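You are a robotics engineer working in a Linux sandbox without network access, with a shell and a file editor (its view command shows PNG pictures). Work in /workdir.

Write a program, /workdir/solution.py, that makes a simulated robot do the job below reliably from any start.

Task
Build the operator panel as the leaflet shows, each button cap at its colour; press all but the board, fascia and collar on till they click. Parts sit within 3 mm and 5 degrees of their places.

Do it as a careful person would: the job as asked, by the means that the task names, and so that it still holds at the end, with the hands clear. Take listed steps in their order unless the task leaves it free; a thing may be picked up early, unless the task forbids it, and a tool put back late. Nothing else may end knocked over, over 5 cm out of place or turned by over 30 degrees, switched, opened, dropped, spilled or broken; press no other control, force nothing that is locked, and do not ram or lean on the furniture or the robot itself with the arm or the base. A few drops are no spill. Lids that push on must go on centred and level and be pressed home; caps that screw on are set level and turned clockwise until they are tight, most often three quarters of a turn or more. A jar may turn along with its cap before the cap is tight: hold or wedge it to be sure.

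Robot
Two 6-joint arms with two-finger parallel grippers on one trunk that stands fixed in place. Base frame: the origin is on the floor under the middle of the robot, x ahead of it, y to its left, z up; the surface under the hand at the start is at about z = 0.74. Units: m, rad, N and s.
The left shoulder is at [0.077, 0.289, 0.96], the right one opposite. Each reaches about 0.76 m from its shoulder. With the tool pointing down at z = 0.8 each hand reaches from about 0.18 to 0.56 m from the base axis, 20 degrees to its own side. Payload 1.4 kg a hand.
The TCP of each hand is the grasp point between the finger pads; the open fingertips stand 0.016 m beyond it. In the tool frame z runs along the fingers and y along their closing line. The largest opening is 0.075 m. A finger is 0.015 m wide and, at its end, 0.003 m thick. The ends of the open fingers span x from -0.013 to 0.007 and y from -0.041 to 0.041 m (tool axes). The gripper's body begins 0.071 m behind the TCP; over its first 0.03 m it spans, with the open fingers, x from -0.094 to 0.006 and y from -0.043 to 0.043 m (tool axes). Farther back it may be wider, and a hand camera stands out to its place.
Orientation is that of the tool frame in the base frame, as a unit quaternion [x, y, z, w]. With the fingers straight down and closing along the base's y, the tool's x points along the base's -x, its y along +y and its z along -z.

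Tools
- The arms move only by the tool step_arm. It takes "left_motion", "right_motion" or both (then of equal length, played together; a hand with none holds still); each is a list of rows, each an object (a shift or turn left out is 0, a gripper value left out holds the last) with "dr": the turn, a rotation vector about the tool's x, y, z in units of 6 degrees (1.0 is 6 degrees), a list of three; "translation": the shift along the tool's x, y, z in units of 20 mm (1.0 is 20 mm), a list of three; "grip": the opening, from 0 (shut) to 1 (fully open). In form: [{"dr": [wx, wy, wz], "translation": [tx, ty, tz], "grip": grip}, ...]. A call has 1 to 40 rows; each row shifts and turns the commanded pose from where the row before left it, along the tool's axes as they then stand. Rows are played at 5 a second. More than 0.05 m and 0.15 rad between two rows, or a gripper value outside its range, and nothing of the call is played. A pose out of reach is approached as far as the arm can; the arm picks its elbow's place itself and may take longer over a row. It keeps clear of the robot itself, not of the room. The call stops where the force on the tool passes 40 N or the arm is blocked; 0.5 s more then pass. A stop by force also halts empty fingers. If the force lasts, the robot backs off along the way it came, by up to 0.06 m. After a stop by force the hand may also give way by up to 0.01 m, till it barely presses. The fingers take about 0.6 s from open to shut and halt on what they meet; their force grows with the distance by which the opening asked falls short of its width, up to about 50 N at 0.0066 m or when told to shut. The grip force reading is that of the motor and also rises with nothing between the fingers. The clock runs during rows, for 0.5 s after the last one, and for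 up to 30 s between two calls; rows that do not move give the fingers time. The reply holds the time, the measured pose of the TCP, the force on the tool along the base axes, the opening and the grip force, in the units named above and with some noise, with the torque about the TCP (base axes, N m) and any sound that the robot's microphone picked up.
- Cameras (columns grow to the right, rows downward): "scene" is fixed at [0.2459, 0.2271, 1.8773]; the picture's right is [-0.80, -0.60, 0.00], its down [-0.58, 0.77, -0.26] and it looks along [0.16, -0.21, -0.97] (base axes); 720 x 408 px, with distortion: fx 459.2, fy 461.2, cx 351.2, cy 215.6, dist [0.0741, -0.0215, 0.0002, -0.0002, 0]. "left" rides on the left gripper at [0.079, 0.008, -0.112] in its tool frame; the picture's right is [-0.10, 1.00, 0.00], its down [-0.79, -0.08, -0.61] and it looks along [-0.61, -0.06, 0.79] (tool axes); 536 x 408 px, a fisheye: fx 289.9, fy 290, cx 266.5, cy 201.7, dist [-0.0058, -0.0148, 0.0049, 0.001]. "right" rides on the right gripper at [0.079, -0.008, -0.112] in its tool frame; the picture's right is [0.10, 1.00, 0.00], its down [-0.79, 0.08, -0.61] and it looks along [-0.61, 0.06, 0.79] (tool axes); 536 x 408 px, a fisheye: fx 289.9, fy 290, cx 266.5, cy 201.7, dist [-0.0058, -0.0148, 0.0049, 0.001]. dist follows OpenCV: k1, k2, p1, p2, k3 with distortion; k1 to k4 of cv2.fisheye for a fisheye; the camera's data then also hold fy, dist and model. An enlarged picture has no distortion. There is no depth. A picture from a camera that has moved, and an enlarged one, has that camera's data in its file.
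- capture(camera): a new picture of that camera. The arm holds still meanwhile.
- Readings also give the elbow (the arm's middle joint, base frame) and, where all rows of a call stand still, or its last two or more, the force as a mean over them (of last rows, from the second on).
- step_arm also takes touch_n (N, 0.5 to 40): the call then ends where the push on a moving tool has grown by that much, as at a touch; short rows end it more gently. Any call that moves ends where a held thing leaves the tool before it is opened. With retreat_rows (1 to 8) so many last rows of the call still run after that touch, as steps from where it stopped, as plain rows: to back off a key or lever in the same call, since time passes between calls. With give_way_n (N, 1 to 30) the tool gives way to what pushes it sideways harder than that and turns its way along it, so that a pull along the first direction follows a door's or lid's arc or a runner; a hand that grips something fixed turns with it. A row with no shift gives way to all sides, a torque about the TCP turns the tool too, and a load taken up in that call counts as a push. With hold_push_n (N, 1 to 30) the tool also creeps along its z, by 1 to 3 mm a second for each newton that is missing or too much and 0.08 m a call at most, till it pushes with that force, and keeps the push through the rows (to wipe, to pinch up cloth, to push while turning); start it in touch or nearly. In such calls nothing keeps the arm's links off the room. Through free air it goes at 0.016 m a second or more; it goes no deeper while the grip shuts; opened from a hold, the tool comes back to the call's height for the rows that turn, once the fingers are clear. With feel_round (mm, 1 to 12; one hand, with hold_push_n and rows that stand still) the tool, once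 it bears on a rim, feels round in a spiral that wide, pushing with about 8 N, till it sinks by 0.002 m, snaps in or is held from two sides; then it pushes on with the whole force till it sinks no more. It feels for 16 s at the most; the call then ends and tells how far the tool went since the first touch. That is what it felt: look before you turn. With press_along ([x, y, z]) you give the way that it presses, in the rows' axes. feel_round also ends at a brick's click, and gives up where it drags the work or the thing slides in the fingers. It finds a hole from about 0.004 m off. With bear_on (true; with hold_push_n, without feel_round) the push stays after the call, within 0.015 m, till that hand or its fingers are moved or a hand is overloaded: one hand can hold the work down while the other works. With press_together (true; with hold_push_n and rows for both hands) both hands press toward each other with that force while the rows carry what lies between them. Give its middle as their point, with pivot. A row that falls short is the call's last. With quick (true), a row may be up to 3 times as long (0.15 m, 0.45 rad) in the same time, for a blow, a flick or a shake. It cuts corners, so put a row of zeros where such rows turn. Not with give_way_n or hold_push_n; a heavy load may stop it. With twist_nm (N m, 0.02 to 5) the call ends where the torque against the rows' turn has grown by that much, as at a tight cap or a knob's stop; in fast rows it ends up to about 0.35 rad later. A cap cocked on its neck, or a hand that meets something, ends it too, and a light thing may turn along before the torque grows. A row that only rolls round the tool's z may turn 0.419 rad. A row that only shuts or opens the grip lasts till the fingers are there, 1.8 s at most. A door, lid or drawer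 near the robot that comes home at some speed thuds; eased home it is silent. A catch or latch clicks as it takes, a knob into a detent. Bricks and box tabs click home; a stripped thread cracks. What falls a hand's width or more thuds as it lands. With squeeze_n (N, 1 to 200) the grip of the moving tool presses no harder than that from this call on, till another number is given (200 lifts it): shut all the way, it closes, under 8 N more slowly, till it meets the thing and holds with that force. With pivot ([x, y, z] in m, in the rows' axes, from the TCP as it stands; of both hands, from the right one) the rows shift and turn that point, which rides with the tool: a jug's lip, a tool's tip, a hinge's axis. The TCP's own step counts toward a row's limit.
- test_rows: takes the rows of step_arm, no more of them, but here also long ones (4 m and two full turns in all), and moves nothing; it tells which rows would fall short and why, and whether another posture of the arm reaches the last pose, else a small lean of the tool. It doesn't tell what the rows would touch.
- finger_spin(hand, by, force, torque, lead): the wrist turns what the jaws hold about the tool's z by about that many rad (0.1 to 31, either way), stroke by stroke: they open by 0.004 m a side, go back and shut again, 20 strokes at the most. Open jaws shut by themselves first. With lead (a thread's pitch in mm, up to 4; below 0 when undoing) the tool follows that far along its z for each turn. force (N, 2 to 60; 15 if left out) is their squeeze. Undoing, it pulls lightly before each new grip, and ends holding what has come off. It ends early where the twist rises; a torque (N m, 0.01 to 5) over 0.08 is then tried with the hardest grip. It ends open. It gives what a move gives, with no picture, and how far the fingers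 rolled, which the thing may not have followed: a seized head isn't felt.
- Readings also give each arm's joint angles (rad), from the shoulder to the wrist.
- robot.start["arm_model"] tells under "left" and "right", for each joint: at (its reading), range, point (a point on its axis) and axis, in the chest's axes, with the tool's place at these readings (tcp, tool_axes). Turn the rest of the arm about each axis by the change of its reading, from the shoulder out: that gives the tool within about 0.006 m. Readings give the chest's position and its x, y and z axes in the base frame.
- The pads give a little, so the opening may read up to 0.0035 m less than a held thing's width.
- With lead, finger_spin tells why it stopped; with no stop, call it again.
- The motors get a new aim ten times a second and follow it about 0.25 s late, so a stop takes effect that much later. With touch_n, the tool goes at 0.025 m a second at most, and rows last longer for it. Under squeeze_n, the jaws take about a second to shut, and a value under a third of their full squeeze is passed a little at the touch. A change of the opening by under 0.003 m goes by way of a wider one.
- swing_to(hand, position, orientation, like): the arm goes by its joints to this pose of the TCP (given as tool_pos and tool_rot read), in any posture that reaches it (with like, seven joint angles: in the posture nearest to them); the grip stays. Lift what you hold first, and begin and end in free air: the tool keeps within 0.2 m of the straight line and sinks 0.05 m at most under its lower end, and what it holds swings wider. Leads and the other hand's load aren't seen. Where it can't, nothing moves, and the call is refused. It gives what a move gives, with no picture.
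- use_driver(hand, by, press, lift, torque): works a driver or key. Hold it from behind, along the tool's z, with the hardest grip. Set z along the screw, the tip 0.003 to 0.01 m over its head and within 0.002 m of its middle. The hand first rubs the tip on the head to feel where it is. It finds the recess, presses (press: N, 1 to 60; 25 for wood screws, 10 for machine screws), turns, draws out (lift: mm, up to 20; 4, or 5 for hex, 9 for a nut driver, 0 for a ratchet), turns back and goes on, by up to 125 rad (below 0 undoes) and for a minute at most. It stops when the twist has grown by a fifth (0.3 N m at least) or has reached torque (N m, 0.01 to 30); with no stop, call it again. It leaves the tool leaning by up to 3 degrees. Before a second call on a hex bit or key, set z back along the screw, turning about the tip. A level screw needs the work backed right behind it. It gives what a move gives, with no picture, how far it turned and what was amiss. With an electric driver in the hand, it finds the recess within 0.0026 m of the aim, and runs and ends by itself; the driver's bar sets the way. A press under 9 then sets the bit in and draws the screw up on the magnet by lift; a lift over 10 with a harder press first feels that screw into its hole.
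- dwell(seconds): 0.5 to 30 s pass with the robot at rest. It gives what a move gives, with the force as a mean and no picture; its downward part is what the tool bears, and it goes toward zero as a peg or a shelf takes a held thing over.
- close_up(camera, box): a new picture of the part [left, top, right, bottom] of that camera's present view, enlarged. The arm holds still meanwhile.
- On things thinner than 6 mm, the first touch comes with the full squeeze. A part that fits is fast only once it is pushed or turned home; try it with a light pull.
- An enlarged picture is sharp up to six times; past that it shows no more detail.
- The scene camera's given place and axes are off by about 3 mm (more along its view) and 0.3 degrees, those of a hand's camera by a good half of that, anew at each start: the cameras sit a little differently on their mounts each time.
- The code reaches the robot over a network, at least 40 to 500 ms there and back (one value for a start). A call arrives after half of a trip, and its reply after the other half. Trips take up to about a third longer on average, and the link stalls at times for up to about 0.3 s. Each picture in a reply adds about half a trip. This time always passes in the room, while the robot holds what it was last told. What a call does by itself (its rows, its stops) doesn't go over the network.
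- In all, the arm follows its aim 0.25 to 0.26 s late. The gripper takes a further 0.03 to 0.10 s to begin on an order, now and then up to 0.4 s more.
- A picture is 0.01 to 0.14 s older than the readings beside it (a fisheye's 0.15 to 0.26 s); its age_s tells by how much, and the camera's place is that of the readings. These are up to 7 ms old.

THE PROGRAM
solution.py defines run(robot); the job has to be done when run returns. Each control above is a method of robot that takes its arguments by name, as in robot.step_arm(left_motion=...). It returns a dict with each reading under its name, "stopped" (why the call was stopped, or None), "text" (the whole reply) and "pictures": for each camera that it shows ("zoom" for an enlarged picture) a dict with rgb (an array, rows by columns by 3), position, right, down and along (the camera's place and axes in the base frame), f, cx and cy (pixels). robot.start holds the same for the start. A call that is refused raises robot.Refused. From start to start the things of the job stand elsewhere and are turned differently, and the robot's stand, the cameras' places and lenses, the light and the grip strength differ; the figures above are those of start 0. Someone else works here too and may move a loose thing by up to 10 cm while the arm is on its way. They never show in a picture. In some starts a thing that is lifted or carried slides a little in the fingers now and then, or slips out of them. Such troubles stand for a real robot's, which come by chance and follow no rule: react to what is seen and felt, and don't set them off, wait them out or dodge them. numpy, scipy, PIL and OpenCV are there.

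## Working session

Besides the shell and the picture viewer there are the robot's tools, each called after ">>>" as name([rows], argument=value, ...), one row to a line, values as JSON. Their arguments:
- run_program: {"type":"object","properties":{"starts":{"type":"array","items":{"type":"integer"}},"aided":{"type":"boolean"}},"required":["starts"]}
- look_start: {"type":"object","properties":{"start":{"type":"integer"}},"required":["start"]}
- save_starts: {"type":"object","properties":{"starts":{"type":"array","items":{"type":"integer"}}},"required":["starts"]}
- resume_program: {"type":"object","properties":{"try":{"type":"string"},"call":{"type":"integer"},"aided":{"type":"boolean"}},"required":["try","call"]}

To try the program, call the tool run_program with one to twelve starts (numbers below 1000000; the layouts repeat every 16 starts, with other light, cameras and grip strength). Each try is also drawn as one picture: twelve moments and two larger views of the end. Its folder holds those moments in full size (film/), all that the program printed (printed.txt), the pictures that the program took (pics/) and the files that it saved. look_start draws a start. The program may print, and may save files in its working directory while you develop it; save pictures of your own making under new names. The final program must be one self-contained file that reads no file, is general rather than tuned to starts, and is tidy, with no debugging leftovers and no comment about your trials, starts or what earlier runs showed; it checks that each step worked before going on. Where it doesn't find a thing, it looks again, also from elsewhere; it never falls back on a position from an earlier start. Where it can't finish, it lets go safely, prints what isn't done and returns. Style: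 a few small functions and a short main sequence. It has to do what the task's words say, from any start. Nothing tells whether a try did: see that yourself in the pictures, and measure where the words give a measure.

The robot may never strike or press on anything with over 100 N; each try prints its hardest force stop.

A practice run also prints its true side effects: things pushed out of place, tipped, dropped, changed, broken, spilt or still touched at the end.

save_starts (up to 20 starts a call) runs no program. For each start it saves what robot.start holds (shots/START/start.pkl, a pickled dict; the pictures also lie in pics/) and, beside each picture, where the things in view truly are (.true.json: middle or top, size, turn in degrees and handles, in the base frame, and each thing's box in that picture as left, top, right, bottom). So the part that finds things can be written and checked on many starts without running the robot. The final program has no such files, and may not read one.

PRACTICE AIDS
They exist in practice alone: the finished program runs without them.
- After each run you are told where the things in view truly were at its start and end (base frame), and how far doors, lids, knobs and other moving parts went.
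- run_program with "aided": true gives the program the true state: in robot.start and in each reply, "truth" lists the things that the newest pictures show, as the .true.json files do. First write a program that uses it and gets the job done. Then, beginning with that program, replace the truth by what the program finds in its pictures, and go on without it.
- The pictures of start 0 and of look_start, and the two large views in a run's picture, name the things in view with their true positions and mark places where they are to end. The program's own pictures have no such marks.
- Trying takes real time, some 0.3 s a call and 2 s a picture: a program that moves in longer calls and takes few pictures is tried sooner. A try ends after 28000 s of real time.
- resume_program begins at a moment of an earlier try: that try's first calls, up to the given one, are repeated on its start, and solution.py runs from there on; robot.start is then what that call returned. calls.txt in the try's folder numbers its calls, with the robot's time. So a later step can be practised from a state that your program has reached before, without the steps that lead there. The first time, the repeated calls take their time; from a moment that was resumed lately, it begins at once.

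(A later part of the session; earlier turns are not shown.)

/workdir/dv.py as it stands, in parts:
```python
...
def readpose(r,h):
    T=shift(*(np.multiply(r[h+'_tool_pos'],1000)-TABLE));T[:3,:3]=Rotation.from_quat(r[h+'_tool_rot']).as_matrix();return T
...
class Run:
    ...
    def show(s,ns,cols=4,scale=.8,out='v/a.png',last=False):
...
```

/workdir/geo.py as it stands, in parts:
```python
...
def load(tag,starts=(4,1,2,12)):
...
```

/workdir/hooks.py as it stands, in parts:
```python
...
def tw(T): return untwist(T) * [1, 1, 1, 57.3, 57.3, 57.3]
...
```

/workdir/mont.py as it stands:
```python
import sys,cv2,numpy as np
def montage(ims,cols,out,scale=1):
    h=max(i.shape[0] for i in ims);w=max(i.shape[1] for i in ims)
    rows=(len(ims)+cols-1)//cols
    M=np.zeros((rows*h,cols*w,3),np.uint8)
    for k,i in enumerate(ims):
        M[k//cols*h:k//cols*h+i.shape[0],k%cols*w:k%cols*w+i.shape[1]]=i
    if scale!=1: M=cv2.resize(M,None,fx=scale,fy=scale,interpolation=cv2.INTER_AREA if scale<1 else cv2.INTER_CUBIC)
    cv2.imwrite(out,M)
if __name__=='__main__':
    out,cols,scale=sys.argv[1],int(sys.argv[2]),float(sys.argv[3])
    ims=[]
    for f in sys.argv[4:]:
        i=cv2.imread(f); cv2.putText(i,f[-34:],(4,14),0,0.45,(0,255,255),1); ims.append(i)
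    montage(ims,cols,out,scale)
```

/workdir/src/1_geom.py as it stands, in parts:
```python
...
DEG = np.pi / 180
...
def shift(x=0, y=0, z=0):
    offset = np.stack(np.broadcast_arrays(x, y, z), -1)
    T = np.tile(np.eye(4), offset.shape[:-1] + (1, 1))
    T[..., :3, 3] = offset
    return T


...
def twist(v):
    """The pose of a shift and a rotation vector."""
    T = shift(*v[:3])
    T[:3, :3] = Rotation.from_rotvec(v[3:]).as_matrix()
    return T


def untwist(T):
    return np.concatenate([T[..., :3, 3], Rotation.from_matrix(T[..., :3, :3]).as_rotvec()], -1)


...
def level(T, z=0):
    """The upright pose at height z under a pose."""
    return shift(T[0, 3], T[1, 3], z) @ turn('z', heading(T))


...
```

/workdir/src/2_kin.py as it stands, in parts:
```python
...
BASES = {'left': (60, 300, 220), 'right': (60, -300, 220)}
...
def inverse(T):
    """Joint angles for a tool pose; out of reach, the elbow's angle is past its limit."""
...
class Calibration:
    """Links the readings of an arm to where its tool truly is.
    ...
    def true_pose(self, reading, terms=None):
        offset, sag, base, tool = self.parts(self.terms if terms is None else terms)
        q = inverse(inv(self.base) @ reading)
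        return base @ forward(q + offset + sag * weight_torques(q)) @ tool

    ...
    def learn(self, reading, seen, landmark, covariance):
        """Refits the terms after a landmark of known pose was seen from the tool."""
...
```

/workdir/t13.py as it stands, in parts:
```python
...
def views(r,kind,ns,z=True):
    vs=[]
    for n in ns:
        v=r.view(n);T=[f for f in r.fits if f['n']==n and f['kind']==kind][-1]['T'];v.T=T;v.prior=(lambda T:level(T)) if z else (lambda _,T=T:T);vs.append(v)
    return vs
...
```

>>> run_program(starts=[16,17,18,19,20,21,22,23])

```text
start 16: the program ran to its end; ended at 231 s after 134 calls; force stops 0; side effects: none; picture: runs/019_start16/film.png
truly, at the start (base frame, m): green circuit board middle [0.572, 0.305, 0.767], turned -86.0 degrees; black fascia middle [0.682, -0.297, 0.747], turned -10.0 degrees; yellow collar middle [0.337, -0.311, 0.744], turned -74.0 degrees; orange relay middle [0.636, 0.043, 0.749], turned 2.0 degrees; orange relay middle [0.401, -0.071, 0.749], turned -82.0 degrees; blue screen middle [0.34, 0.269, 0.747], turned -92.0 degrees; grey push rivet middle [0.343, 0.184, 0.753], turned 140.0 degrees; grey push rivet middle [0.642, -0.003, 0.753], turned -161.0 degrees; grey push rivet middle [0.651, -0.111, 0.753], turned 70.0 degrees; grey push rivet middle [0.654, -0.054, 0.753], turned -81.0 degrees; white glass window middle [0.49, 0.48, 0.747], turned 129.0 degrees; green button cap middle [0.365, -0.219, 0.748], turned 29.0 degrees; blue button cap middle [0.435, -0.343, 0.748], turned 114.0 degrees; white button cap middle [0.349, -0.099, 0.748], turned -49.0 degrees; orange button cap middle [0.395, -0.131, 0.748], turned -43.0 degrees; yellow button cap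 middle [0.516, -0.372, 0.748], turned -79.0 degrees
truly, at the end (base frame, m): green circuit board middle [0.572, 0.305, 0.767], turned -86.0 degrees; black fascia middle [0.682, -0.297, 0.747], turned -10.0 degrees; yellow collar middle [0.337, -0.311, 0.744], turned -74.0 degrees; orange relay middle [0.636, 0.043, 0.749], turned 2.0 degrees; orange relay middle [0.401, -0.071, 0.749], turned -82.0 degrees; blue screen middle [0.34, 0.269, 0.747], turned -92.0 degrees; grey push rivet middle [0.343, 0.184, 0.753], turned 140.0 degrees; grey push rivet middle [0.642, -0.003, 0.753], turned -161.0 degrees; grey push rivet middle [0.651, -0.111, 0.753], turned 70.0 degrees; grey push rivet middle [0.654, -0.054, 0.753], turned -81.0 degrees; white glass window middle [0.49, 0.48, 0.747], turned 129.0 degrees; green button cap middle [0.365, -0.219, 0.748], turned 29.0 degrees; blue button cap middle [0.435, -0.343, 0.748], turned 114.0 degrees; white button cap middle [0.349, -0.099, 0.748], turned -49.0 degrees; orange button cap middle [0.395, -0.131, 0.748], turned -43.0 degrees; yellow button cap middle [0.516, -0.372, 0.748], turned -79.0 degrees
left [-2.17 -0.53  2.69] 9 [0.47 0.34 0.22 0.03 0.05 0.08]
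right [ 3.55 -0.    0.5 ] 8 [0.33 0.44 0.17 0.09 0.05 0.08]
22 ['rivet']
23 [] ['blue', 'green', 'green', 'orange', 'white', 'yellow']
@134 surveyed
calls 134 real 345 wait 298

start 17: the program ran to its end; ended at 155 s after 98 calls; force stops 0; side effects: none; picture: runs/019_start17/film.png
truly, at the start (base frame, m): green circuit board middle [0.522, 0.459, 0.767], turned -92.0 degrees; black fascia middle [0.473, -0.215, 0.747], turned -89.0 degrees; yellow collar middle [0.246, -0.122, 0.744], turned 31.0 degrees; orange relay middle [0.422, 0.5, 0.749], turned -80.0 degrees; orange relay middle [0.558, 0.231, 0.749], turned -174.0 degrees; blue screen middle [0.363, 0.333, 0.747], turned -137.0 degrees; grey push rivet middle [0.209, 0.51, 0.753], turned 63.0 degrees; grey push rivet middle [0.305, 0.05, 0.753], turned -36.0 degrees; grey push rivet middle [0.295, 0.28, 0.753], turned 141.0 degrees; grey push rivet middle [0.22, -0.046, 0.753], turned 40.0 degrees; white glass window middle [0.234, 0.363, 0.747], turned 23.0 degrees; green button cap middle [0.345, -0.123, 0.748], turned -157.0 degrees; blue button cap middle [0.268, -0.301, 0.748], turned 11.0 degrees; white button cap middle [0.224, 0.011, 0.748], turned 4.0 degrees; orange button cap middle [0.304, -0.106, 0.748], turned 117.0 degrees; yellow button cap middle [0.347, -0.308, 0.748], turned 36.0 degrees
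truly, at the end (base frame, m): green circuit board middle [0.522, 0.459, 0.767], turned -92.0 degrees; black fascia middle [0.473, -0.215, 0.747], turned -89.0 degrees; yellow collar middle [0.246, -0.122, 0.744], turned 31.0 degrees; orange relay middle [0.422, 0.5, 0.749], turned -80.0 degrees; orange relay middle [0.558, 0.231, 0.749], turned -174.0 degrees; blue screen middle [0.363, 0.333, 0.747], turned -137.0 degrees; grey push rivet middle [0.209, 0.51, 0.753], turned 63.0 degrees; grey push rivet middle [0.305, 0.05, 0.753], turned -36.0 degrees; grey push rivet middle [0.295, 0.28, 0.753], turned 141.0 degrees; grey push rivet middle [0.22, -0.046, 0.753], turned 40.0 degrees; white glass window middle [0.234, 0.363, 0.747], turned 23.0 degrees; green button cap middle [0.345, -0.123, 0.748], turned -157.0 degrees; blue button cap middle [0.268, -0.301, 0.748], turned 11.0 degrees; white button cap middle [0.224, 0.011, 0.748], turned 4.0 degrees; orange button cap middle [0.304, -0.106, 0.748], turned 117.0 degrees; yellow button cap middle [0.347, -0.308, 0.748], turned 36.0 degrees
left [-0.11  0.62 -0.37] 9 [0.19 0.16 0.19 0.05 0.05 0.08]
right [-0.04  0.87  0.3 ] 9 [0.31 0.59 0.13 0.08 0.06 0.11]
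23 []
23 [] ['blue', 'green', 'green', 'orange', 'white', 'yellow']
@98 surveyed
calls 98 real 262 wait 225

start 18: the program ran to its end; ended at 127 s after 94 calls; force stops 0; side effects: none; picture: runs/019_start18/film.png
truly, at the start (base frame, m): green circuit board middle [0.676, 0.383, 0.767], turned -85.0 degrees; black fascia middle [0.633, -0.215, 0.747], turned -85.0 degrees; yellow collar middle [0.356, -0.143, 0.744], turned 174.0 degrees; orange relay middle [0.705, 0.183, 0.749], turned 35.0 degrees; orange relay middle [0.384, 0.199, 0.749], turned 119.0 degrees; blue screen middle [0.417, 0.421, 0.747], turned -179.0 degrees; grey push rivet middle [0.459, -0.08, 0.753], turned -63.0 degrees; grey push rivet middle [0.431, -0.181, 0.753], turned 128.0 degrees; grey push rivet middle [0.69, 0.022, 0.753], turned -2.0 degrees; grey push rivet middle [0.568, 0.229, 0.753], turned 88.0 degrees; white glass window middle [0.49, 0.307, 0.747], turned 35.0 degrees; green button cap middle [0.473, -0.306, 0.748], turned -100.0 degrees; blue button cap middle [0.571, -0.442, 0.748], turned 93.0 degrees; white button cap middle [0.416, -0.066, 0.748], turned 96.0 degrees; orange button cap middle [0.382, -0.213, 0.748], turned 32.0 degrees; yellow button cap middle [0.43, -0.281, 0.748], turned -92.0 degrees
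truly, at the end (base frame, m): green circuit board middle [0.676, 0.383, 0.767], turned -85.0 degrees; black fascia middle [0.633, -0.215, 0.747], turned -85.0 degrees; yellow collar middle [0.356, -0.143, 0.744], turned 174.0 degrees; orange relay middle [0.705, 0.183, 0.749], turned 35.0 degrees; orange relay middle [0.384, 0.199, 0.749], turned 119.0 degrees; blue screen middle [0.417, 0.421, 0.747], turned -179.0 degrees; grey push rivet middle [0.459, -0.08, 0.753], turned -63.0 degrees; grey push rivet middle [0.431, -0.181, 0.753], turned 128.0 degrees; grey push rivet middle [0.69, 0.022, 0.753], turned -2.0 degrees; white glass window middle [0.49, 0.307, 0.747], turned 35.0 degrees; green button cap middle [0.473, -0.306, 0.748], turned -100.0 degrees; blue button cap middle [0.571, -0.442, 0.748], turned 93.0 degrees; white button cap middle [0.416, -0.066, 0.748], turned 96.0 degrees; orange button cap middle [0.382, -0.213, 0.748], turned 32.0 degrees; yellow button cap middle [0.43, -0.281, 0.748], turned -92.0 degrees; green button cap middle [0.43, -0.121, 0.748], turned -155.0 degrees
left [ 0.88  0.75 -0.71] 9 [0.83 0.48 0.27 0.08 0.07 0.1 ]
right [ 1.97 -0.66 -0.7 ] 9 [0.57 1.1  0.62 0.15 0.12 0.12]
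23 []
23 [] ['blue', 'green', 'green', 'orange', 'white', 'yellow']
@94 surveyed
calls 94 real 220 wait 191

start 19: the program ran to its end; ended at 131 s after 96 calls; force stops 0; side effects: none; picture: runs/019_start19/film.png
truly, at the start (base frame, m): green circuit board middle [0.627, 0.417, 0.767], turned -159.0 degrees; black fascia middle [0.519, -0.226, 0.747], turned 82.0 degrees; yellow collar middle [0.275, -0.304, 0.744], turned 46.0 degrees; orange relay middle [0.604, 0.084, 0.749], turned 26.0 degrees; orange relay middle [0.281, 0.169, 0.749], turned -78.0 degrees; blue screen middle [0.459, 0.303, 0.747], turned -29.0 degrees; grey push rivet middle [0.406, 0.2, 0.753], turned 101.0 degrees; grey push rivet middle [0.281, 0.254, 0.753], turned -63.0 degrees; grey push rivet middle [0.267, 0.063, 0.753], turned -21.0 degrees; grey push rivet middle [0.628, 0.137, 0.753], turned -120.0 degrees; white glass window middle [0.434, 0.516, 0.747], turned 118.0 degrees; green button cap middle [0.369, -0.298, 0.748], turned -85.0 degrees; blue button cap middle [0.271, -0.414, 0.748], turned 60.0 degrees; white button cap middle [0.388, -0.155, 0.748], turned 11.0 degrees; orange button cap middle [0.328, -0.232, 0.748], turned 24.0 degrees; yellow button cap middle [0.41, -0.403, 0.748], turned 48.0 degrees
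truly, at the end (base frame, m): green circuit board middle [0.627, 0.417, 0.767], turned -159.0 degrees; black fascia middle [0.519, -0.226, 0.747], turned 82.0 degrees; yellow collar middle [0.275, -0.304, 0.744], turned 46.0 degrees; orange relay middle [0.604, 0.084, 0.749], turned 26.0 degrees; orange relay middle [0.281, 0.169, 0.749], turned -78.0 degrees; blue screen middle [0.459, 0.303, 0.747], turned -29.0 degrees; grey push rivet middle [0.406, 0.2, 0.753], turned 101.0 degrees; grey push rivet middle [0.281, 0.254, 0.753], turned -63.0 degrees; grey push rivet middle [0.267, 0.063, 0.753], turned -21.0 degrees; grey push rivet middle [0.628, 0.137, 0.753], turned -120.0 degrees; white glass window middle [0.434, 0.516, 0.747], turned 118.0 degrees; green button cap middle [0.369, -0.298, 0.748], turned -85.0 degrees; blue button cap middle [0.271, -0.414, 0.748], turned 60.0 degrees; white button cap middle [0.388, -0.155, 0.748], turned 11.0 degrees; orange button cap middle [0.328, -0.232, 0.748], turned 24.0 degrees; yellow button cap middle [0.41, -0.403, 0.748], turned 48.0 degrees
left [-0.81 -0.02  1.73] 9 [0.81 0.61 0.31 0.09 0.15 0.13]
right [ 1.59 -0.98 -0.61] 9 [0.43 0.12 0.15 0.09 0.05 0.08]
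23 []
23 [] ['blue', 'green', 'green', 'orange', 'white', 'yellow']
@96 surveyed
calls 96 real 249 wait 205

start 20: the program ran to its end; ended at 137 s after 99 calls; force stops 0; side effects: none; picture: runs/019_start20/film.png
truly, at the start (base frame, m): green circuit board middle [0.47, 0.375, 0.767], turned -90.0 degrees; black fascia middle [0.488, -0.203, 0.747], turned -94.0 degrees; yellow collar middle [0.258, -0.283, 0.744], turned 17.0 degrees; orange relay middle [0.255, 0.406, 0.749], turned 163.0 degrees; orange relay middle [0.574, 0.392, 0.749], turned 119.0 degrees; blue screen middle [0.32, 0.468, 0.747], turned 49.0 degrees; grey push rivet middle [0.22, 0.341, 0.753], turned 147.0 degrees; grey push rivet middle [0.283, 0.205, 0.753], turned -176.0 degrees; grey push rivet middle [0.37, 0.271, 0.753], turned -28.0 degrees; grey push rivet middle [0.291, 0.117, 0.753], turned 32.0 degrees; white glass window middle [0.286, 0.3, 0.747], turned -68.0 degrees; green button cap middle [0.365, -0.095, 0.748], turned -112.0 degrees; blue button cap middle [0.282, -0.382, 0.748], turned 15.0 degrees; white button cap middle [0.284, -0.017, 0.748], turned -47.0 degrees; orange button cap middle [0.37, -0.139, 0.748], turned -69.0 degrees; yellow button cap middle [0.333, -0.186, 0.748], turned 163.0 degrees
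truly, at the end (base frame, m): green circuit board middle [0.47, 0.375, 0.767], turned -90.0 degrees; black fascia middle [0.488, -0.203, 0.747], turned -94.0 degrees; yellow collar middle [0.258, -0.283, 0.744], turned 17.0 degrees; orange relay middle [0.255, 0.406, 0.749], turned 163.0 degrees; orange relay middle [0.574, 0.392, 0.749], turned 119.0 degrees; blue screen middle [0.32, 0.468, 0.747], turned 49.0 degrees; grey push rivet middle [0.22, 0.341, 0.753], turned 147.0 degrees; grey push rivet middle [0.283, 0.205, 0.753], turned -176.0 degrees; grey push rivet middle [0.37, 0.271, 0.753], turned -28.0 degrees; grey push rivet middle [0.291, 0.117, 0.753], turned 32.0 degrees; white glass window middle [0.286, 0.3, 0.747], turned -68.0 degrees; green button cap middle [0.365, -0.095, 0.748], turned -112.0 degrees; blue button cap middle [0.282, -0.382, 0.748], turned 15.0 degrees; white button cap middle [0.284, -0.017, 0.748], turned -47.0 degrees; orange button cap middle [0.37, -0.139, 0.748], turned -69.0 degrees; yellow button cap middle [0.333, -0.186, 0.748], turned 163.0 degrees
left [-0.06 -0.58  1.39] 9 [0.48 0.35 0.19 0.13 0.06 0.12]
right [-0.73 -1.14 -0.13] 9 [0.54 0.36 0.23 0.11 0.08 0.09]
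23 []
23 [] ['blue', 'green', 'green', 'orange', 'white', 'yellow']
@99 surveyed
calls 99 real 245 wait 209

start 21: the program ran to its end; ended at 157 s after 128 calls; force stops 0; side effects: none; picture: runs/019_start21/film.png
truly, at the start (base frame, m): green circuit board middle [0.637, 0.398, 0.767], turned 44.0 degrees; black fascia middle [0.647, -0.313, 0.747], turned 11.0 degrees; yellow collar middle [0.338, -0.382, 0.744], turned -8.0 degrees; orange relay middle [0.658, 0.135, 0.749], turned -15.0 degrees; orange relay middle [0.313, 0.108, 0.749], turned -95.0 degrees; blue screen middle [0.364, 0.371, 0.747], turned 119.0 degrees; grey push rivet middle [0.569, 0.196, 0.753], turned -159.0 degrees; grey push rivet middle [0.531, 0.248, 0.753], turned -180.0 degrees; grey push rivet middle [0.565, -0.142, 0.753], turned -55.0 degrees; grey push rivet middle [0.4, -0.056, 0.753], turned 162.0 degrees; white glass window middle [0.414, 0.239, 0.747], turned -81.0 degrees; green button cap middle [0.325, -0.293, 0.748], turned 142.0 degrees; blue button cap middle [0.486, -0.307, 0.748], turned 46.0 degrees; white button cap middle [0.343, -0.084, 0.748], turned -41.0 degrees; orange button cap middle [0.446, -0.175, 0.748], turned 52.0 degrees; yellow button cap middle [0.433, -0.304, 0.748], turned -142.0 degrees
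truly, at the end (base frame, m): green circuit board middle [0.637, 0.398, 0.767], turned 44.0 degrees; black fascia middle [0.647, -0.313, 0.747], turned 11.0 degrees; yellow collar middle [0.338, -0.382, 0.744], turned -8.0 degrees; orange relay middle [0.658, 0.135, 0.749], turned -15.0 degrees; orange relay middle [0.313, 0.108, 0.749], turned -95.0 degrees; blue screen middle [0.364, 0.371, 0.747], turned 119.0 degrees; grey push rivet middle [0.569, 0.196, 0.753], turned -159.0 degrees; grey push rivet middle [0.531, 0.248, 0.753], turned -180.0 degrees; grey push rivet middle [0.565, -0.142, 0.753], turned -55.0 degrees; grey push rivet middle [0.4, -0.056, 0.753], turned 162.0 degrees; white glass window middle [0.414, 0.239, 0.747], turned -81.0 degrees; green button cap middle [0.325, -0.293, 0.748], turned 142.0 degrees; blue button cap middle [0.486, -0.307, 0.748], turned 46.0 degrees; white button cap middle [0.343, -0.084, 0.748], turned -41.0 degrees; orange button cap middle [0.446, -0.175, 0.748], turned 52.0 degrees; yellow button cap middle [0.433, -0.304, 0.748], turned -142.0 degrees
Traceback (most recent call last):
  File "solution.py", line 1401, in run
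    try: experiment(REC)
         ~~~~~~~~~~^^^^^
  File "solution.py", line 1425, in experiment
    arms=[Arm(R,s) for s in BASES];bench=first_look(arms)
                                         ~~~~~~~~~~^^^^^^
  File "solution.py", line 927, in first_look
    bench.scan(arm)
    ~~~~~~~~~~^^^^^
  File "solution.py", line 912, in scan
    self.add(thing)
    ~~~~~~~~^^^^^^^
  File "solution.py", line 817, in add
    self.things.remove(min(group, key=lambda other: other.sureness if other.loose else np.inf))
    ~~~~~~~~~~~~~~~~~~^^^^^^^^^^^^^^^^^^^^^^^^^^^^^^^^^^^^^^^^^^^^^^^^^^^^^^^^^^^^^^^^^^^^^^^^^
ValueError: list.remove(x): x not in list
calls 128 real 327 wait 259

start 22: the program ran to its end; ended at 132 s after 98 calls; force stops 0; side effects: none; picture: runs/019_start22/film.png
truly, at the start (base frame, m): green circuit board middle [0.659, 0.342, 0.767], turned -178.0 degrees; black fascia middle [0.643, -0.315, 0.747], turned -100.0 degrees; yellow collar middle [0.359, -0.383, 0.744], turned 103.0 degrees; orange relay middle [0.378, 0.229, 0.749], turned 98.0 degrees; orange relay middle [0.46, 0.022, 0.749], turned -121.0 degrees; blue screen middle [0.473, 0.379, 0.747], turned 47.0 degrees; grey push rivet middle [0.519, 0.145, 0.753], turned 42.0 degrees; grey push rivet middle [0.574, 0.201, 0.753], turned -3.0 degrees; grey push rivet middle [0.44, 0.222, 0.753], turned 69.0 degrees; grey push rivet middle [0.714, 0.023, 0.753], turned 127.0 degrees; white glass window middle [0.443, 0.167, 0.747], turned 175.0 degrees; green button cap middle [0.442, -0.209, 0.748], turned -177.0 degrees; blue button cap middle [0.518, -0.359, 0.748], turned 163.0 degrees; white button cap middle [0.518, -0.18, 0.748], turned 132.0 degrees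; orange button cap middle [0.517, -0.269, 0.748], turned 30.0 degrees; yellow button cap middle [0.461, -0.414, 0.748], turned -8.0 degrees
truly, at the end (base frame, m): green circuit board middle [0.659, 0.342, 0.767], turned -178.0 degrees; black fascia middle [0.643, -0.315, 0.747], turned -100.0 degrees; yellow collar middle [0.359, -0.383, 0.744], turned 103.0 degrees; orange relay middle [0.378, 0.229, 0.749], turned 98.0 degrees; orange relay middle [0.46, 0.022, 0.749], turned -121.0 degrees; blue screen middle [0.473, 0.379, 0.747], turned 47.0 degrees; grey push rivet middle [0.519, 0.145, 0.753], turned 42.0 degrees; grey push rivet middle [0.574, 0.201, 0.753], turned -3.0 degrees; grey push rivet middle [0.44, 0.222, 0.753], turned 69.0 degrees; grey push rivet middle [0.714, 0.023, 0.753], turned 127.0 degrees; white glass window middle [0.443, 0.167, 0.747], turned 175.0 degrees; green button cap middle [0.442, -0.209, 0.748], turned -177.0 degrees; blue button cap middle [0.518, -0.359, 0.748], turned 163.0 degrees; white button cap middle [0.518, -0.18, 0.748], turned 132.0 degrees; orange button cap middle [0.517, -0.269, 0.748], turned 30.0 degrees; yellow button cap middle [0.461, -0.414, 0.748], turned -8.0 degrees
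left [-2.46 -0.22 -0.06] 9 [0.53 0.68 0.33 0.09 0.09 0.1 ]
right [ 1.75 -0.21  0.38] 9 [0.44 0.58 0.19 0.05 0.09 0.1 ]
22 ['leaflet']
23 [] ['blue', 'green', 'green', 'orange', 'white', 'yellow']
@98 surveyed
calls 98 real 238 wait 204

start 23: the program ran to its end; ended at 146 s after 99 calls; force stops 0; side effects: none; picture: runs/019_start23/film.png
truly, at the start (base frame, m): green circuit board middle [0.592, 0.387, 0.767], turned 98.0 degrees; black fascia middle [0.651, -0.253, 0.747], turned -70.0 degrees; yellow collar middle [0.378, -0.435, 0.744], turned -61.0 degrees; orange relay middle [0.388, 0.2, 0.749], turned -155.0 degrees; orange relay middle [0.413, 0.106, 0.749], turned -148.0 degrees; blue screen middle [0.66, 0.134, 0.747], turned -99.0 degrees; grey push rivet middle [0.408, 0.398, 0.753], turned -38.0 degrees; grey push rivet middle [0.378, -0.203, 0.753], turned -159.0 degrees; grey push rivet middle [0.472, 0.214, 0.753], turned -121.0 degrees; grey push rivet middle [0.4, -0.263, 0.753], turned 159.0 degrees; white glass window middle [0.393, 0.257, 0.747], turned 175.0 degrees; green button cap middle [0.417, -0.365, 0.748], turned 60.0 degrees; blue button cap middle [0.349, -0.306, 0.748], turned -175.0 degrees; white button cap middle [0.384, -0.082, 0.748], turned -29.0 degrees; orange button cap middle [0.365, -0.162, 0.748], turned -1.0 degrees; yellow button cap middle [0.413, -0.227, 0.748], turned -86.0 degrees
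truly, at the end (base frame, m): green circuit board middle [0.592, 0.387, 0.767], turned 98.0 degrees; black fascia middle [0.651, -0.253, 0.747], turned -70.0 degrees; yellow collar middle [0.378, -0.435, 0.744], turned -61.0 degrees; orange relay middle [0.388, 0.2, 0.749], turned -155.0 degrees; orange relay middle [0.413, 0.106, 0.749], turned -148.0 degrees; blue screen middle [0.66, 0.134, 0.747], turned -99.0 degrees; grey push rivet middle [0.408, 0.398, 0.753], turned -38.0 degrees; grey push rivet middle [0.378, -0.203, 0.753], turned -159.0 degrees; grey push rivet middle [0.472, 0.214, 0.753], turned -121.0 degrees; grey push rivet middle [0.4, -0.263, 0.753], turned 159.0 degrees; white glass window middle [0.393, 0.257, 0.747], turned 175.0 degrees; green button cap middle [0.417, -0.365, 0.748], turned 60.0 degrees; blue button cap middle [0.349, -0.306, 0.748], turned -175.0 degrees; white button cap middle [0.384, -0.082, 0.748], turned -29.0 degrees; orange button cap middle [0.365, -0.162, 0.748], turned -1.0 degrees; yellow button cap middle [0.413, -0.227, 0.748], turned -86.0 degrees
left [-0.97 -0.16  2.45] 9 [0.45 0.5  0.27 0.08 0.06 0.09]
right [-2.95 -0.   -0.81] 9 [0.42 0.4  0.22 0.07 0.07 0.08]
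23 []
23 [] ['blue', 'green', 'green', 'orange', 'white', 'yellow']
@99 surveyed
calls 99 real 252 wait 215
```

```bash
cd /workdir && python - <<'EOF'
from dv import *
r=Run('019_start21')
for n,v in r.views.items():
    F=[f for f in r.fits if f['n']==n];by={}
    for f in F:
        if f['q']>=by.get(f['kind'],{'q':-1})['q']: by[f['kind']]=f
    print(n,v['side'][0],v['caller'][:18],' '.join('%s:%.2f(%d,%d,%.1f)'%(str(k)[:4],f['q'],*f['T'][:3,3]) for k,f in sorted(by.items(),key=lambda x:-x[1]['q'])[:1]),end=' | ')
EOF
```

```text
3 l look<fingertips None:0.98(235,475,263.0) | 5 l look<fingertips None:0.93(369,411,266.5) | 7 l find_housing<first None:0.99(506,57,-5.5) | 9 l look<calibrate None:0.99(509,57,-1.5) | 11 l look<calibrate hous:0.99(508,55,1.3) | 13 l look<calibrate None:0.95(507,56,-0.8) | 15 l look<calibrate hous:1.00(508,54,0.8) | 17 l look<calibrate None:0.93(506,56,0.1) | 19 l look<calibrate hous:0.97(503,58,-4.0) | 21 l look<calibrate None:1.00(509,55,1.8) | 23 l look<calibrate hous:0.92(509,56,0.6) | 25 l scan<first_look None:1.00(726,171,-0.0) | 26 l look<add_plate fasc:0.99(629,-313,0.0) | 27 l look<scan rive:0.70(533,253,-0.1) | 28 l look<scan coll:0.98(317,-370,0.8) | 29 l look<scan rive:0.90(391,-45,-0.2) | 30 l look<scan rela:0.97(656,136,-0.5) | 31 l look<scan mush:0.95(657,-124,-0.4) | 32 l look<scan cap:0.78(332,-72,0.6) | 33 l look<scan cap:0.96(326,-192,0.4) | 34 l look<scan cap:0.97(433,-166,0.5) | 35 l look<scan cap:0.94(307,-281,0.2) | 36 l look<scan rive:0.91(569,200,-0.2) | 37 l look<scan cap:1.00(415,-297,0.3) | 38 l look<scan knob:0.80(365,-243,0.8) | 39 l look<scan  | 40 l look<scan rive:0.90(553,-138,-0.3) | 42 l scan<first_look  | 43 l look<add_plate boar:0.92(643,398,0.9) | 44 l look<scan wind:1.00(414,247,0.3) | 45 l look<scan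  | 46 l look<scan rive:0.92(531,252,-0.3) | 48 l scan<first_look  | 49 l look<scan  | 51 l scan<first_look  | 52 l look<scan scre:0.62(364,379,-0.4) | 53 l look<scan rive:0.89(561,196,-0.2) | 55 l scan<first_look  | 56 l look<scan scre:0.64(365,381,-0.6) | 57 l look<scan rela:0.96(304,121,-1.0) | 59 l scan<first_look  | 62 r look<fingertips None:0.98(234,-473,263.1) | 64 r look<fingertips None:0.78(368,-409,263.9) | 66 r look<fingertips None:0.93(355,-297,243.3) | 68 r find_housing<first None:0.99(493,35,-16.5) | 70 r look<calibrate hous:1.00(515,47,2.1) | 72 r look<calibrate None:0.93(510,59,1.1) | 74 r look<calibrate hous:0.99(508,56,-0.5) | 76 r look<calibrate hous:0.99(508,56,-0.6) | 78 r look<calibrate None:1.00(505,58,-0.9) | 80 r look<calibrate hous:0.99(509,54,-0.3) | 82 r look<calibrate hous:0.99(486,45,-22.1) | 84 r look<calibrate None:0.27(497,109,6.5) | 86 r scan<first_look  | 87 r look<scan rela:0.87(315,133,0.8) | 88 r look<scan scre:0.55(378,405,-0.4) | 89 r look<scan cap:0.59(442,-159,0.3) | 90 r look<scan wind:0.69(425,267,1.7) | 91 r look<scan mush:0.57(676,-116,0.2) | 92 r look<scan scre:0.71(611,179,0.1) | 93 r look<scan scre:0.78(603,-12,0.0) | 94 r look<scan scre:0.76(497,201,0.1) | 95 r look<scan wind:0.56(357,54,0.1) | 96 r look<scan rive:0.91(399,-36,0.3) | 97 r look<scan rive:0.96(566,-130,0.1) | 98 r look<scan wind:0.41(360,124,0.1) | 99 r look<scan rela:0.59(677,155,0.1) | 100 r look<scan rive:0.84(547,275,0.1) | 102 r scan<first_look  | 103 r look<scan cap:0.64(480,-291,0.2) | 104 r look<scan scre:0.22(265,36,0.0) | 105 r look<scan cap:0.45(341,-57,0.2) | 106 r look<scan cap:0.45(444,-154,0.1) | 107 r look<scan mush:0.37(683,-108,0.2) | 108 r look<scan cap:0.39(444,-153,0.2) | 109 r look<scan cap:0.64(480,-292,0.2) | 110 r look<scan wind:0.69(428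,277,1.0) | 111 r look<scan rive:0.89(550,287,0.2) | 112 r look<scan scre:0.30(636,132,0.0) | 114 r scan<first_look  | 115 r look<scan cap:0.62(430,-282,0.2) | 116 r look<scan cap:0.58(430,-283,0.2) | 117 r look<scan scre:0.60(614,94,0.0) | 118 r look<scan cap:0.39(449,-147,0.1) | 119 r look<scan mush:0.37(692,-99,0.2) | 120 r look<scan knob:0.46(526,-447,-0.0) | 121 r look<scan cap:0.59(485,-288,0.1) | 122 r look<scan rive:0.46(577,-115,0.0) | 123 r look<scan scre:1.00(777,-39,-0.5) | 125 r scan<first_look  | 126 r look<scan wind:0.22(319,-602,-0.0) | 127 r look<scan mush:0.93(676,-104,0.4) | 128 r look<scan coll:0.97(322,-354,2.9) | 
```

```bash
cd /workdir && python - <<'EOF'
from dv import *
r=Run('019_start21')
base=shift(*BASES['right'])
for n,nm,k,rep in r.calls:
    if 66<=n<=86 and nm=='step_arm':
        R=readpose(rep,'right');v=r.views.get(n+1)
        print(n,len(k['right_motion']),rep['stopped'],inverse(inv(base)@R),np.array(rep['right_joint angles']),v and (v['reading']-R)[:3,3],[l for l in rep['text'].split('\n') if not l.startswith(('left','right','chest','t:'))])
r.show([68,78,80,82,84,86],3,.8)
EOF
```

```text
67 9 None [ 0.52  0.35  1.16  1.37  0.   -0.  ] [0.52 0.35 0.   1.16 1.37 1.57 0.  ] [0.69 0.58 0.15] []
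69 10 None [ 1.03  0.83  0.73  1.25 -0.39 -0.71] [1.03 0.83 0.   0.72 1.25 1.96 0.71] [0.7  0.52 0.44] []
71 6 None [ 1.02  0.55  1.62  0.53 -0.45 -0.65] [1.02 0.55 0.   1.62 0.53 2.02 0.65] [0.71 0.26 0.37] []
73 8 None [ 0.59  0.42  1.51  1.15 -0.1  -0.62] [0.59 0.42 0.   1.51 1.15 1.67 0.62] [0.38 0.27 0.16] []
75 9 None [0.5  0.48 1.66 0.55 0.07 0.1 ] [ 0.5   0.48  0.    1.66  0.55  1.5  -0.1 ] [ 0.62  0.82 -0.15] []
77 8 None [ 0.69 -0.08  2.44  0.16  0.14  0.16] [ 0.69 -0.08  0.    2.44  0.16  1.43 -0.16] [ 0.49  1.   -0.21] []
79 10 None [0.65 0.41 1.52 1.16 0.16 0.89] [ 0.65  0.41  0.    1.52  1.16  1.4  -0.89] [ 0.05  1.27 -0.08] []
81 8 None [0.49 1.1  0.57 1.34 0.29 0.88] [ 0.49  1.1   0.    0.57  1.34  1.28 -0.88] [ 0.16  1.01 -0.3 ] []
83 8 None [0.1  0.57 1.66 0.59 0.59 0.89] [ 0.1   0.57  0.    1.66  0.6   0.98 -0.89] [-0.31  1.12 -0.53] []
85 11 None [0.61 0.52 0.91 1.52 0.06 0.14] [ 0.61  0.52  0.    0.9   1.53  1.51 -0.14] [ 0.55  0.97 -0.11] []
```

View /workdir/v/a.png

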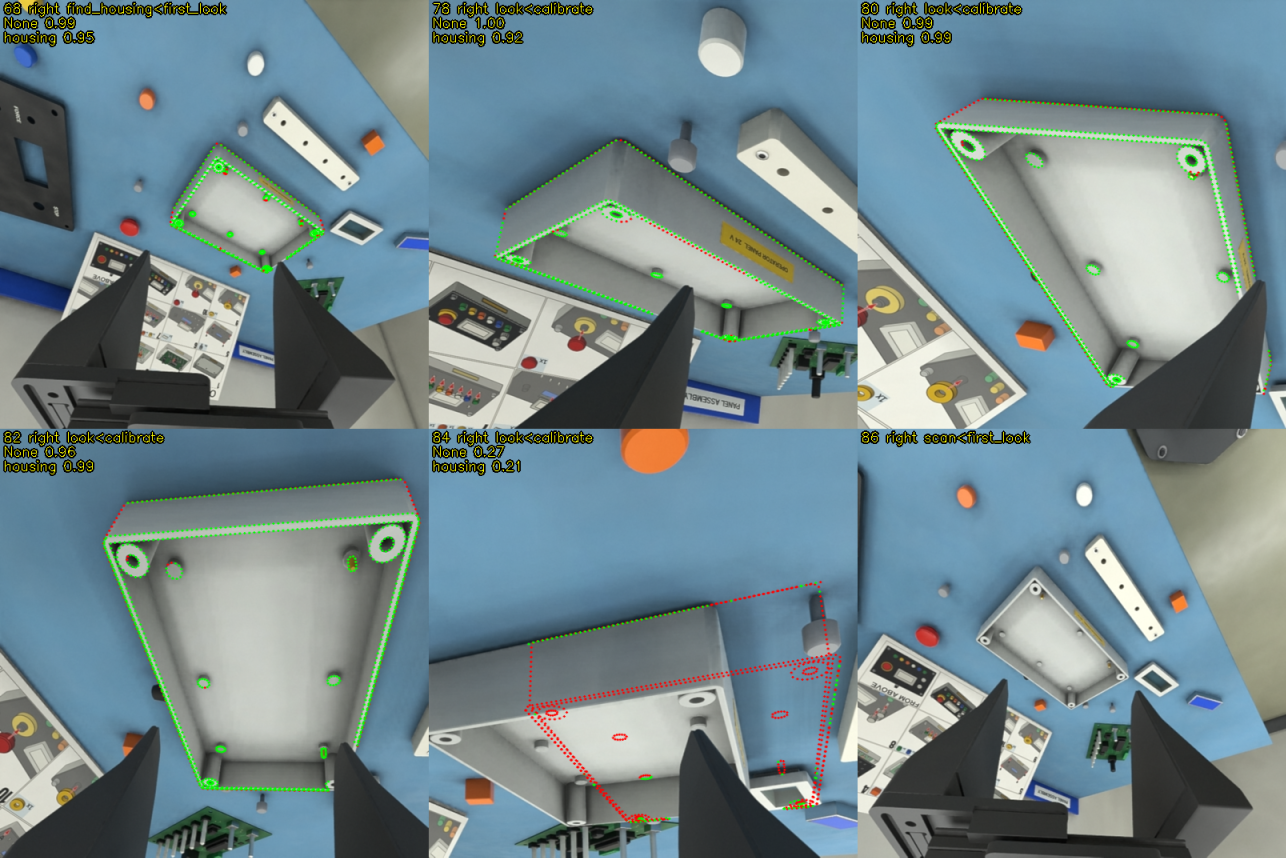

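```bash
cd /workdir && cat > t17.py <<'EOF'
from dv import *
r=Run('019_start21');S=[]
H=level([f for f in r.fits if f['n']==7 and f['kind']=='housing'][-1]['T'])
for n in (68,70,72,74,76,78,80,82):
    f=max([f for f in r.fits if f['n']==n and f['kind']=='housing'],key=lambda f:f['q']);v=r.views[n]
    S.append((v['reading'],inv(v['tool'])@f['T'],H,f['cov']));print(n,f['T'][:3,3]-H[:3,3],np.sqrt(np.diag(f['cov']))*[1,1,1,57,57,57],(v['tool']-v['reading'])[:3,3])
c=Calibration('right')
res=lambda c:np.array([untwist(inv(H)@c.true_pose(a)@b)*[1,1,1,57,57,57] for a,b,_,_ in S])
for s in S:
    c.learn(*s);print((c.terms/c.SPREAD).round(1),res(c)[-1])
print(res(c))
EOF
python t17.py
```

```text
68 [-13.32 -19.66 -19.08] [0.98 1.1  2.   0.57 0.56 0.32] [-0. -0.  0.]
70 [ 7.09 -9.23  2.05] [0.24 0.52 0.48 0.18 0.28 0.24] [-0.4  14.37 14.49]
72 [3.43 2.83 0.82] [0.32 0.69 0.32 0.19 0.22 0.34] [-15.1   28.98   8.11]
74 [ 0.16  0.56 -0.53] [0.31 0.55 0.51 0.18 0.2  0.18] [-15.98  22.26   1.06]
76 [ 0.14 -0.07 -0.63] [0.47 0.46 0.47 0.2  0.17 0.14] [-17.56  15.52   7.45]
78 [-2.06  2.67 -1.12] [0.63 1.12 0.53 0.17 0.13 0.23] [-19.97  22.9    9.76]
80 [ 1.23 -1.91 -0.34] [0.38 0.67 0.84 0.3  0.16 0.13] [-16.79  19.64   3.09]
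82 [-21.08 -10.33 -22.08] [0.18 0.17 0.3  0.38 0.14 0.11] [-14.92  13.52   3.13]
[-0.1 -0.3 -0.3 -0.2  0.3 -0.6 -0.  -0.1 -0.1 -0.   0.   0.  -0.3  0.5 -0.   0.1 -0.  -0.2  0.   0.  -0.  -0.  -0.   0.1] [ 10.73 -13.17  -8.63  -5.82  -0.67   0.7 ]
[-0.1 -0.  -0.5 -0.8 -0.4 -0.7  0.   0.3 -0.2 -0.3  0.1  0.  -1.2  0.7 -0.3 -0.1 -0.5 -0.2  0.1  0.1  0.  -0.2 -0.2  0.1] [  9.42 -23.4  -23.03  -4.02  -1.95   0.01]
[-0.2  0.1 -0.2 -1.4 -0.3 -0.5  0.   0.1 -0.   0.5 -0.   0.  -1.4  0.8  0.1 -0.  -0.3 -0.3  0.  -0.  -0.3  0.1 -0.8  0.1] [  9.47 -21.53 -22.53  -3.37  -1.33   0.05]
[-0.2  0.2 -0.2 -1.4 -0.3 -0.5 -0.   0.   0.   0.4 -0.1  0.  -1.4  0.8  0.1 -0.1 -0.4 -0.3 -0.  -0.  -0.3 -0.2 -0.9  0.1] [ 10.36 -21.48 -21.9   -3.39  -1.43  -0.02]
[-0.2  0.1 -0.1 -1.4 -0.3 -0.5 -0.   0.1 -0.1  0.3 -0.2  0.  -1.3  0.8  0.1 -0.2 -0.5 -0.3 -0.   0.1 -0.3 -0.1 -0.8  0. ] [ 10.27 -21.21 -21.45  -3.36  -1.53  -0.06]
[-0.2 -0.1  0.2 -1.4 -0.4 -0.6 -0.   0.4  0.1  0.1 -0.7 -0.  -1.2  0.8 -0.1  0.5 -1.3 -0.3  0.6  0.2 -1.1 -0.2 -0.7  0. ] [ 11.92 -20.12 -21.92  -3.63  -2.06  -0.18]
[-0.2 -0.1  0.2 -1.4 -0.4 -0.6  0.   0.4 -0.1  0.3 -0.7  0.  -1.2  0.8 -0.2  0.5 -1.1 -0.3 -0.7  0.1 -0.9 -0.1 -0.9  0. ] [ 11.15 -20.66 -22.08  -3.51  -1.94  -0.15]
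[-0.1 -0.2 -7.5 -1.   0.2 -0.8  0.  -1.5 25.6 -1.8 -0.8 -0.  -0.8  0.9 -1.2 -0.7 -2.1 -0.2 -0.7 -3.8 -2.6  1.6  0.   0.6] [ 3.11 -8.61 -2.05 -2.15 -1.41 -0.15]
[[-3.41  0.94 -0.57  0.66  0.26  0.23]
 [-0.86 -1.05  3.52 -0.35  0.44  0.44]
 [ 1.49  2.25 -3.09 -0.28  0.6   0.56]
 [ 1.61 -2.17  0.75 -0.38 -0.1  -0.05]
 [-1.56  1.12 -0.36  0.38  0.25  0.36]
 [-4.85  6.8  -5.85  0.75  0.42  0.66]
 [-0.57  5.15  1.84  0.29 -0.04 -0.22]
 [ 3.11 -8.61 -2.05 -2.15 -1.41 -0.15]]
```

```bash
cd /workdir && python - <<'EOF'
from dv import *
r=Run('019_start21')
base=shift(*BASES['right']);last=0
for n,nm,k,rep in r.calls:
    if 77<=n<=84: print(n,nm,len(k.get('right_motion',[])),'%.2f'%(rep['t']-last) if 't' in rep else list(rep),rep.get('right_wrist_force'),rep.get('right_mean force'))
    last=rep.get('t',last)
    if n==79: cmd=readpose(rep,'right')
    if n==81:
        for row in k['right_motion']:
            if row: cmd=cmd@twist(np.r_[np.multiply(row['translation'],20),np.multiply(row['dr'],6*DEG)]);print(inverse(inv(base)@cmd))
print(r.files[82]);d=json.load(open(r.files[82][:-3]+'json'));print({k:v for k,v in d.items() if len(str(v))<80})
EOF
sed -n 79,84p runs/019_start21/calls.txt | cut -c1-200
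```

```text
77 step_arm 8 2.60 [0.4, 0.5, -1.0] [0.37, -0.01, -0.53]
78 close_up 0 ['stopped', 'text', '2.02 times; it has an f, cx and cy of its own'] None None
79 step_arm 10 3.00 [0.4, -0.5, 0.3] [-0.43, -0.25, 0.02]
80 close_up 0 ['stopped', 'text', '1.84 times; it has an f, cx and cy of its own'] None None
81 step_arm 8 2.60 [1.6, 1.1, -0.2] [0.74, 0.08, -0.07]
[0.62 0.53 1.39 1.16 0.19 0.89]
[0.59 0.65 1.24 1.17 0.22 0.88]
[0.56 0.79 1.04 1.2  0.24 0.88]
[0.53 0.95 0.78 1.27 0.27 0.88]
[0.49 1.08 0.61 1.3  0.29 0.88]
82 close_up 0 ['stopped', 'text', '1.51 times; it has an f, cx and cy of its own'] None None
83 step_arm 8 2.60 [-0.5, -0.3, 0.9] [-0.13, 0.09, -0.62]
84 close_up 0 ['stopped', 'text', '2.60 times; it has an f, cx and cy of its own'] None None
/workdir/runs/019_start21/pics/099_zoom.png
{'position': [0.4992, -0.1577, 0.9526], 'right': [-0.9961, 0.075, 0.0465], 'down': [0.0807, 0.5599, 0.8246], 'along': [0.0358, 0.8251, -0.5638], 'f': 436.6, 'cx': 308.4, 'cy': 447.1, 'age_s': 0.234}
79 102.3 s step_arm
80 102.4 s close_up
81 104.9 s step_arm
82 105.0 s close_up
83 107.5 s step_arm
84 107.7 s close_up
```

```bash
cd /workdir && cat > t18.py <<'EOF'
from dv import *
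rows=[]
for name in sorted(glob.glob('runs/019_*')):
    r=Run(name[5:]);last={h:readpose(r.d['start'],h) for h in BASES};cmd=dict(last)
    for n,nm,k,rep in r.calls:
        if nm!='step_arm': continue
        h='left' if 'left_motion' in k else 'right';base=shift(*BASES[h]);c=last[h]
        for row in k[h+'_motion']:
            if 'dr' in row: c=c@twist(np.r_[np.multiply(row['translation'],20),np.multiply(row['dr'],6*DEG)])
        last[h]=readpose(rep,h);qc,qr=inverse(inv(base)@c),inverse(inv(base)@last[h])
        rows.append((qc[2],name[-2:],n,h[0],(qr-qc)*57.3,(last[h]-c)[:3,3],tw(inv(c)@last[h])[3:] if 0 else ''))
rows.sort(key=lambda r:r[0])
for r in rows[:14]+rows[60:64]: print('%.2f'%r[0],*r[1:])
EOF
python t18.py
```

```text
0.34 18 65 r [-0.11  3.57 -6.28  3.65 -0.45 -0.6 ] [ 0.95 -2.44 -4.35] 
0.39 20 88 r [ 24.73 -11.04  20.39 -10.52   1.13   2.98] [ 27.42 182.11  -1.65] 
0.52 20 24 l [  3.06 -10.17  19.65  -8.6    1.33   5.9 ] [-5.08 30.15 -8.5 ] 
0.54 21 18 l [ 0.25 -0.94  1.45 -0.83  0.08  0.01] [1.58 1.8  1.57] 
0.60 16 67 r [ 0.21 -1.15  2.02 -0.97  0.27  0.24] [-3.09 -0.33  0.35] 
0.61 21 81 r [-0.24  1.45 -2.05  1.92 -0.15  0.19] [-1.11 -3.64 -3.49] 
0.62 23 81 r [-0.11  0.22  0.55 -0.85  0.33 -0.21] [ 1.01  0.61 -4.25] 
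0.62 20 86 r [ 7.83 -4.72  7.93 -3.91  0.33  0.98] [-13.67  56.33   0.85] 
0.62 17 73 r [-0.15 -2.31  2.81 -2.05  0.79 -0.24] [-0.36  1.74  8.16] 
0.62 18 12 l [ 0.38 -0.4   1.41 -0.91 -0.48  0.06] [-0.26  2.03 -2.71] 
0.64 21 113 r [23.73 -6.8  10.85 -5.63  1.34  2.02] [ 30.72 168.73   3.11] 
0.65 18 20 l [ 0.56 -0.31 -0.72  0.06 -0.29  0.07] [4.24 2.83 6.1 ] 
0.65 23 71 r [-0.15 -0.46 -1.19  0.59  0.03  0.39] [2.49 1.12 9.53] 
0.69 23 24 l [-0.24 -1.22  2.03 -1.81  0.75  0.08] [ 1.15 -0.92  1.25] 
1.08 16 83 r [-0.14 -1.03  0.24 -0.11  0.53  0.29] [-1.55 -0.94  5.61] 
1.08 16 12 l [-0.14 -0.87  1.19 -0.73 -0.42 -0.54] [-1.32 -1.87  1.03] 
1.09 19 41 l [ 0.41  0.14 -0.74  0.23 -0.32 -0.47] [1.42 2.12 2.45] 
1.09 17 87 r [-0.12  0.33 -0.34  0.17 -0.11  0.36] [ 0.85 -1.35 -0.64] 
```

```bash
cd /workdir && cat > t19.py <<'EOF'
from dv import *
tw=lambda T:untwist(T)*[1,1,1,57.3,57.3,57.3]
for name in sorted(glob.glob('runs/019_*'))[:5]+['runs/017_start1']:
    r=Run(name[5:]);E={h:[] for h in BASES}
    for n,nm,k,rep in r.calls:
        v=r.views.get(n+1)
        if nm=='step_arm' and v: E[v['side']].append(tw(inv(readpose(rep,v['side']))@v['reading']))
    for h in BASES: print(name[-2:],h[0],np.median(E[h],0),np.std(E[h],0))
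r=Run('019_start20')
for n,nm,k,rep in r.calls:
    if n in(24,86,88): print(n,rep['stopped'],[l for l in rep['text'].split('\n') if not l.startswith(('left','right','chest','t:'))],len(list(k.values())[0]),rep['right_joint angles'],rep['left_joint angles'])
print(r.calls[87][3]['text'])
EOF
python t19.py
```

```text
16 l [-0.17  0.08  0.01 -0.03  0.04  0.01] [0.47 0.31 0.24 0.05 0.05 0.05]
16 r [-0.03 -0.12 -0.11  0.05 -0.07  0.04] [0.38 0.44 0.34 0.05 0.05 0.04]
17 l [-0.52 -0.11  0.05 -0.02 -0.09  0.05] [0.44 0.29 0.18 0.05 0.07 0.04]
17 r [-0.12 -0.1   0.13  0.04  0.05 -0.03] [0.33 0.25 0.31 0.05 0.04 0.06]
18 l [-0.01  0.07  0.21 -0.04 -0.01  0.1 ] [0.42 0.46 0.34 0.04 0.06 0.06]
18 r [-0.12  0.22  0.22 -0.11  0.02  0.01] [0.54 0.36 0.37 0.06 0.04 0.04]
19 l [-0.16 -0.04  0.1  -0.04 -0.04 -0.02] [0.39 0.2  0.24 0.06 0.06 0.04]
19 r [-0.12 -0.06  0.31 -0.02  0.01  0.06] [0.36 0.39 0.23 0.05 0.05 0.04]
20 l [-0.08 -0.12 -0.11  0.07  0.06 -0.02] [0.2  0.44 0.29 0.05 0.06 0.06]
20 r [-0.77 -0.27  0.22 -0.04  0.01  0.08] [0.55 0.33 0.29 0.07 0.04 0.04]
t1 l [-0.04 -0.45  0.07 -0.01 -0.   -0.01] [0.16 0.35 0.2  0.05 0.04 0.05]
t1 r [ 0.4  -0.02  0.14  0.13  0.07  0.03] [0.35 0.25 0.19 0.05 0.05 0.06]
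24 None [] 13 [-0.784, 0.084, 0.0, 1.663, 1.388, 1.576, -0.002] [0.618, 0.579, 0.0, 0.866, 1.534, 1.581, 0.08]
86 None [] 9 [0.18, 0.621, 0.0, 0.756, 1.531, 1.546, -0.155] [-0.668, 0.099, 0.0, 1.655, 1.471, 1.546, 0.12]
88 None [] 10 [0.009, 0.639, 0.0, 0.74, 1.524, 1.552, -0.134] [-0.668, 0.099, 0.0, 1.655, 1.471, 1.546, 0.12]
t: 121.0
left_tool_pos: [0.2495, 0.4381, 1.0014]
left_tool_rot: [-0.384, 0.922, -0.023, -0.038]
left_wrist_force: [0.0, -0.7, -0.2]
left_wrist_torque: [0.05, 0.02, 0.01]
left_width: 0.075
left_grasp_force: 0.1
left_joint angles: [-0.668, 0.099, 0.0, 1.655, 1.471, 1.546, 0.12]
left_elbow: [0.0958, 0.3289, 1.2229]
right_tool_pos: [0.4809, -0.2992, 1.0338]
right_tool_rot: [-0.072, 0.99, 0.002, 0.12]
right_wrist_force: [-1.4, 0.3, -1.0]
right_wrist_torque: [-0.04, 0.0, -0.01]
right_width: 0.075
right_grasp_force: 0.0
right_joint angles: [0.009, 0.639, 0.0, 0.74, 1.524, 1.552, -0.134]
right_elbow: [0.237, -0.2981, 1.1721]
right hand out of reach, approached as far as the arm can: row 3 (row 3: joint 4 at its end (1 is at the shoulder); short by 0.036 m and 0.105 rad)
right joints allow a turn about the tool's z of: [2.269, -1.92]
chest position: [-0.0, -0.0001, 0.96]
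chest axes: [[1.0, 0.0, 0.0], [0.0, 1.0, 0.0], [0.0, 0.0, 1.0]]
```

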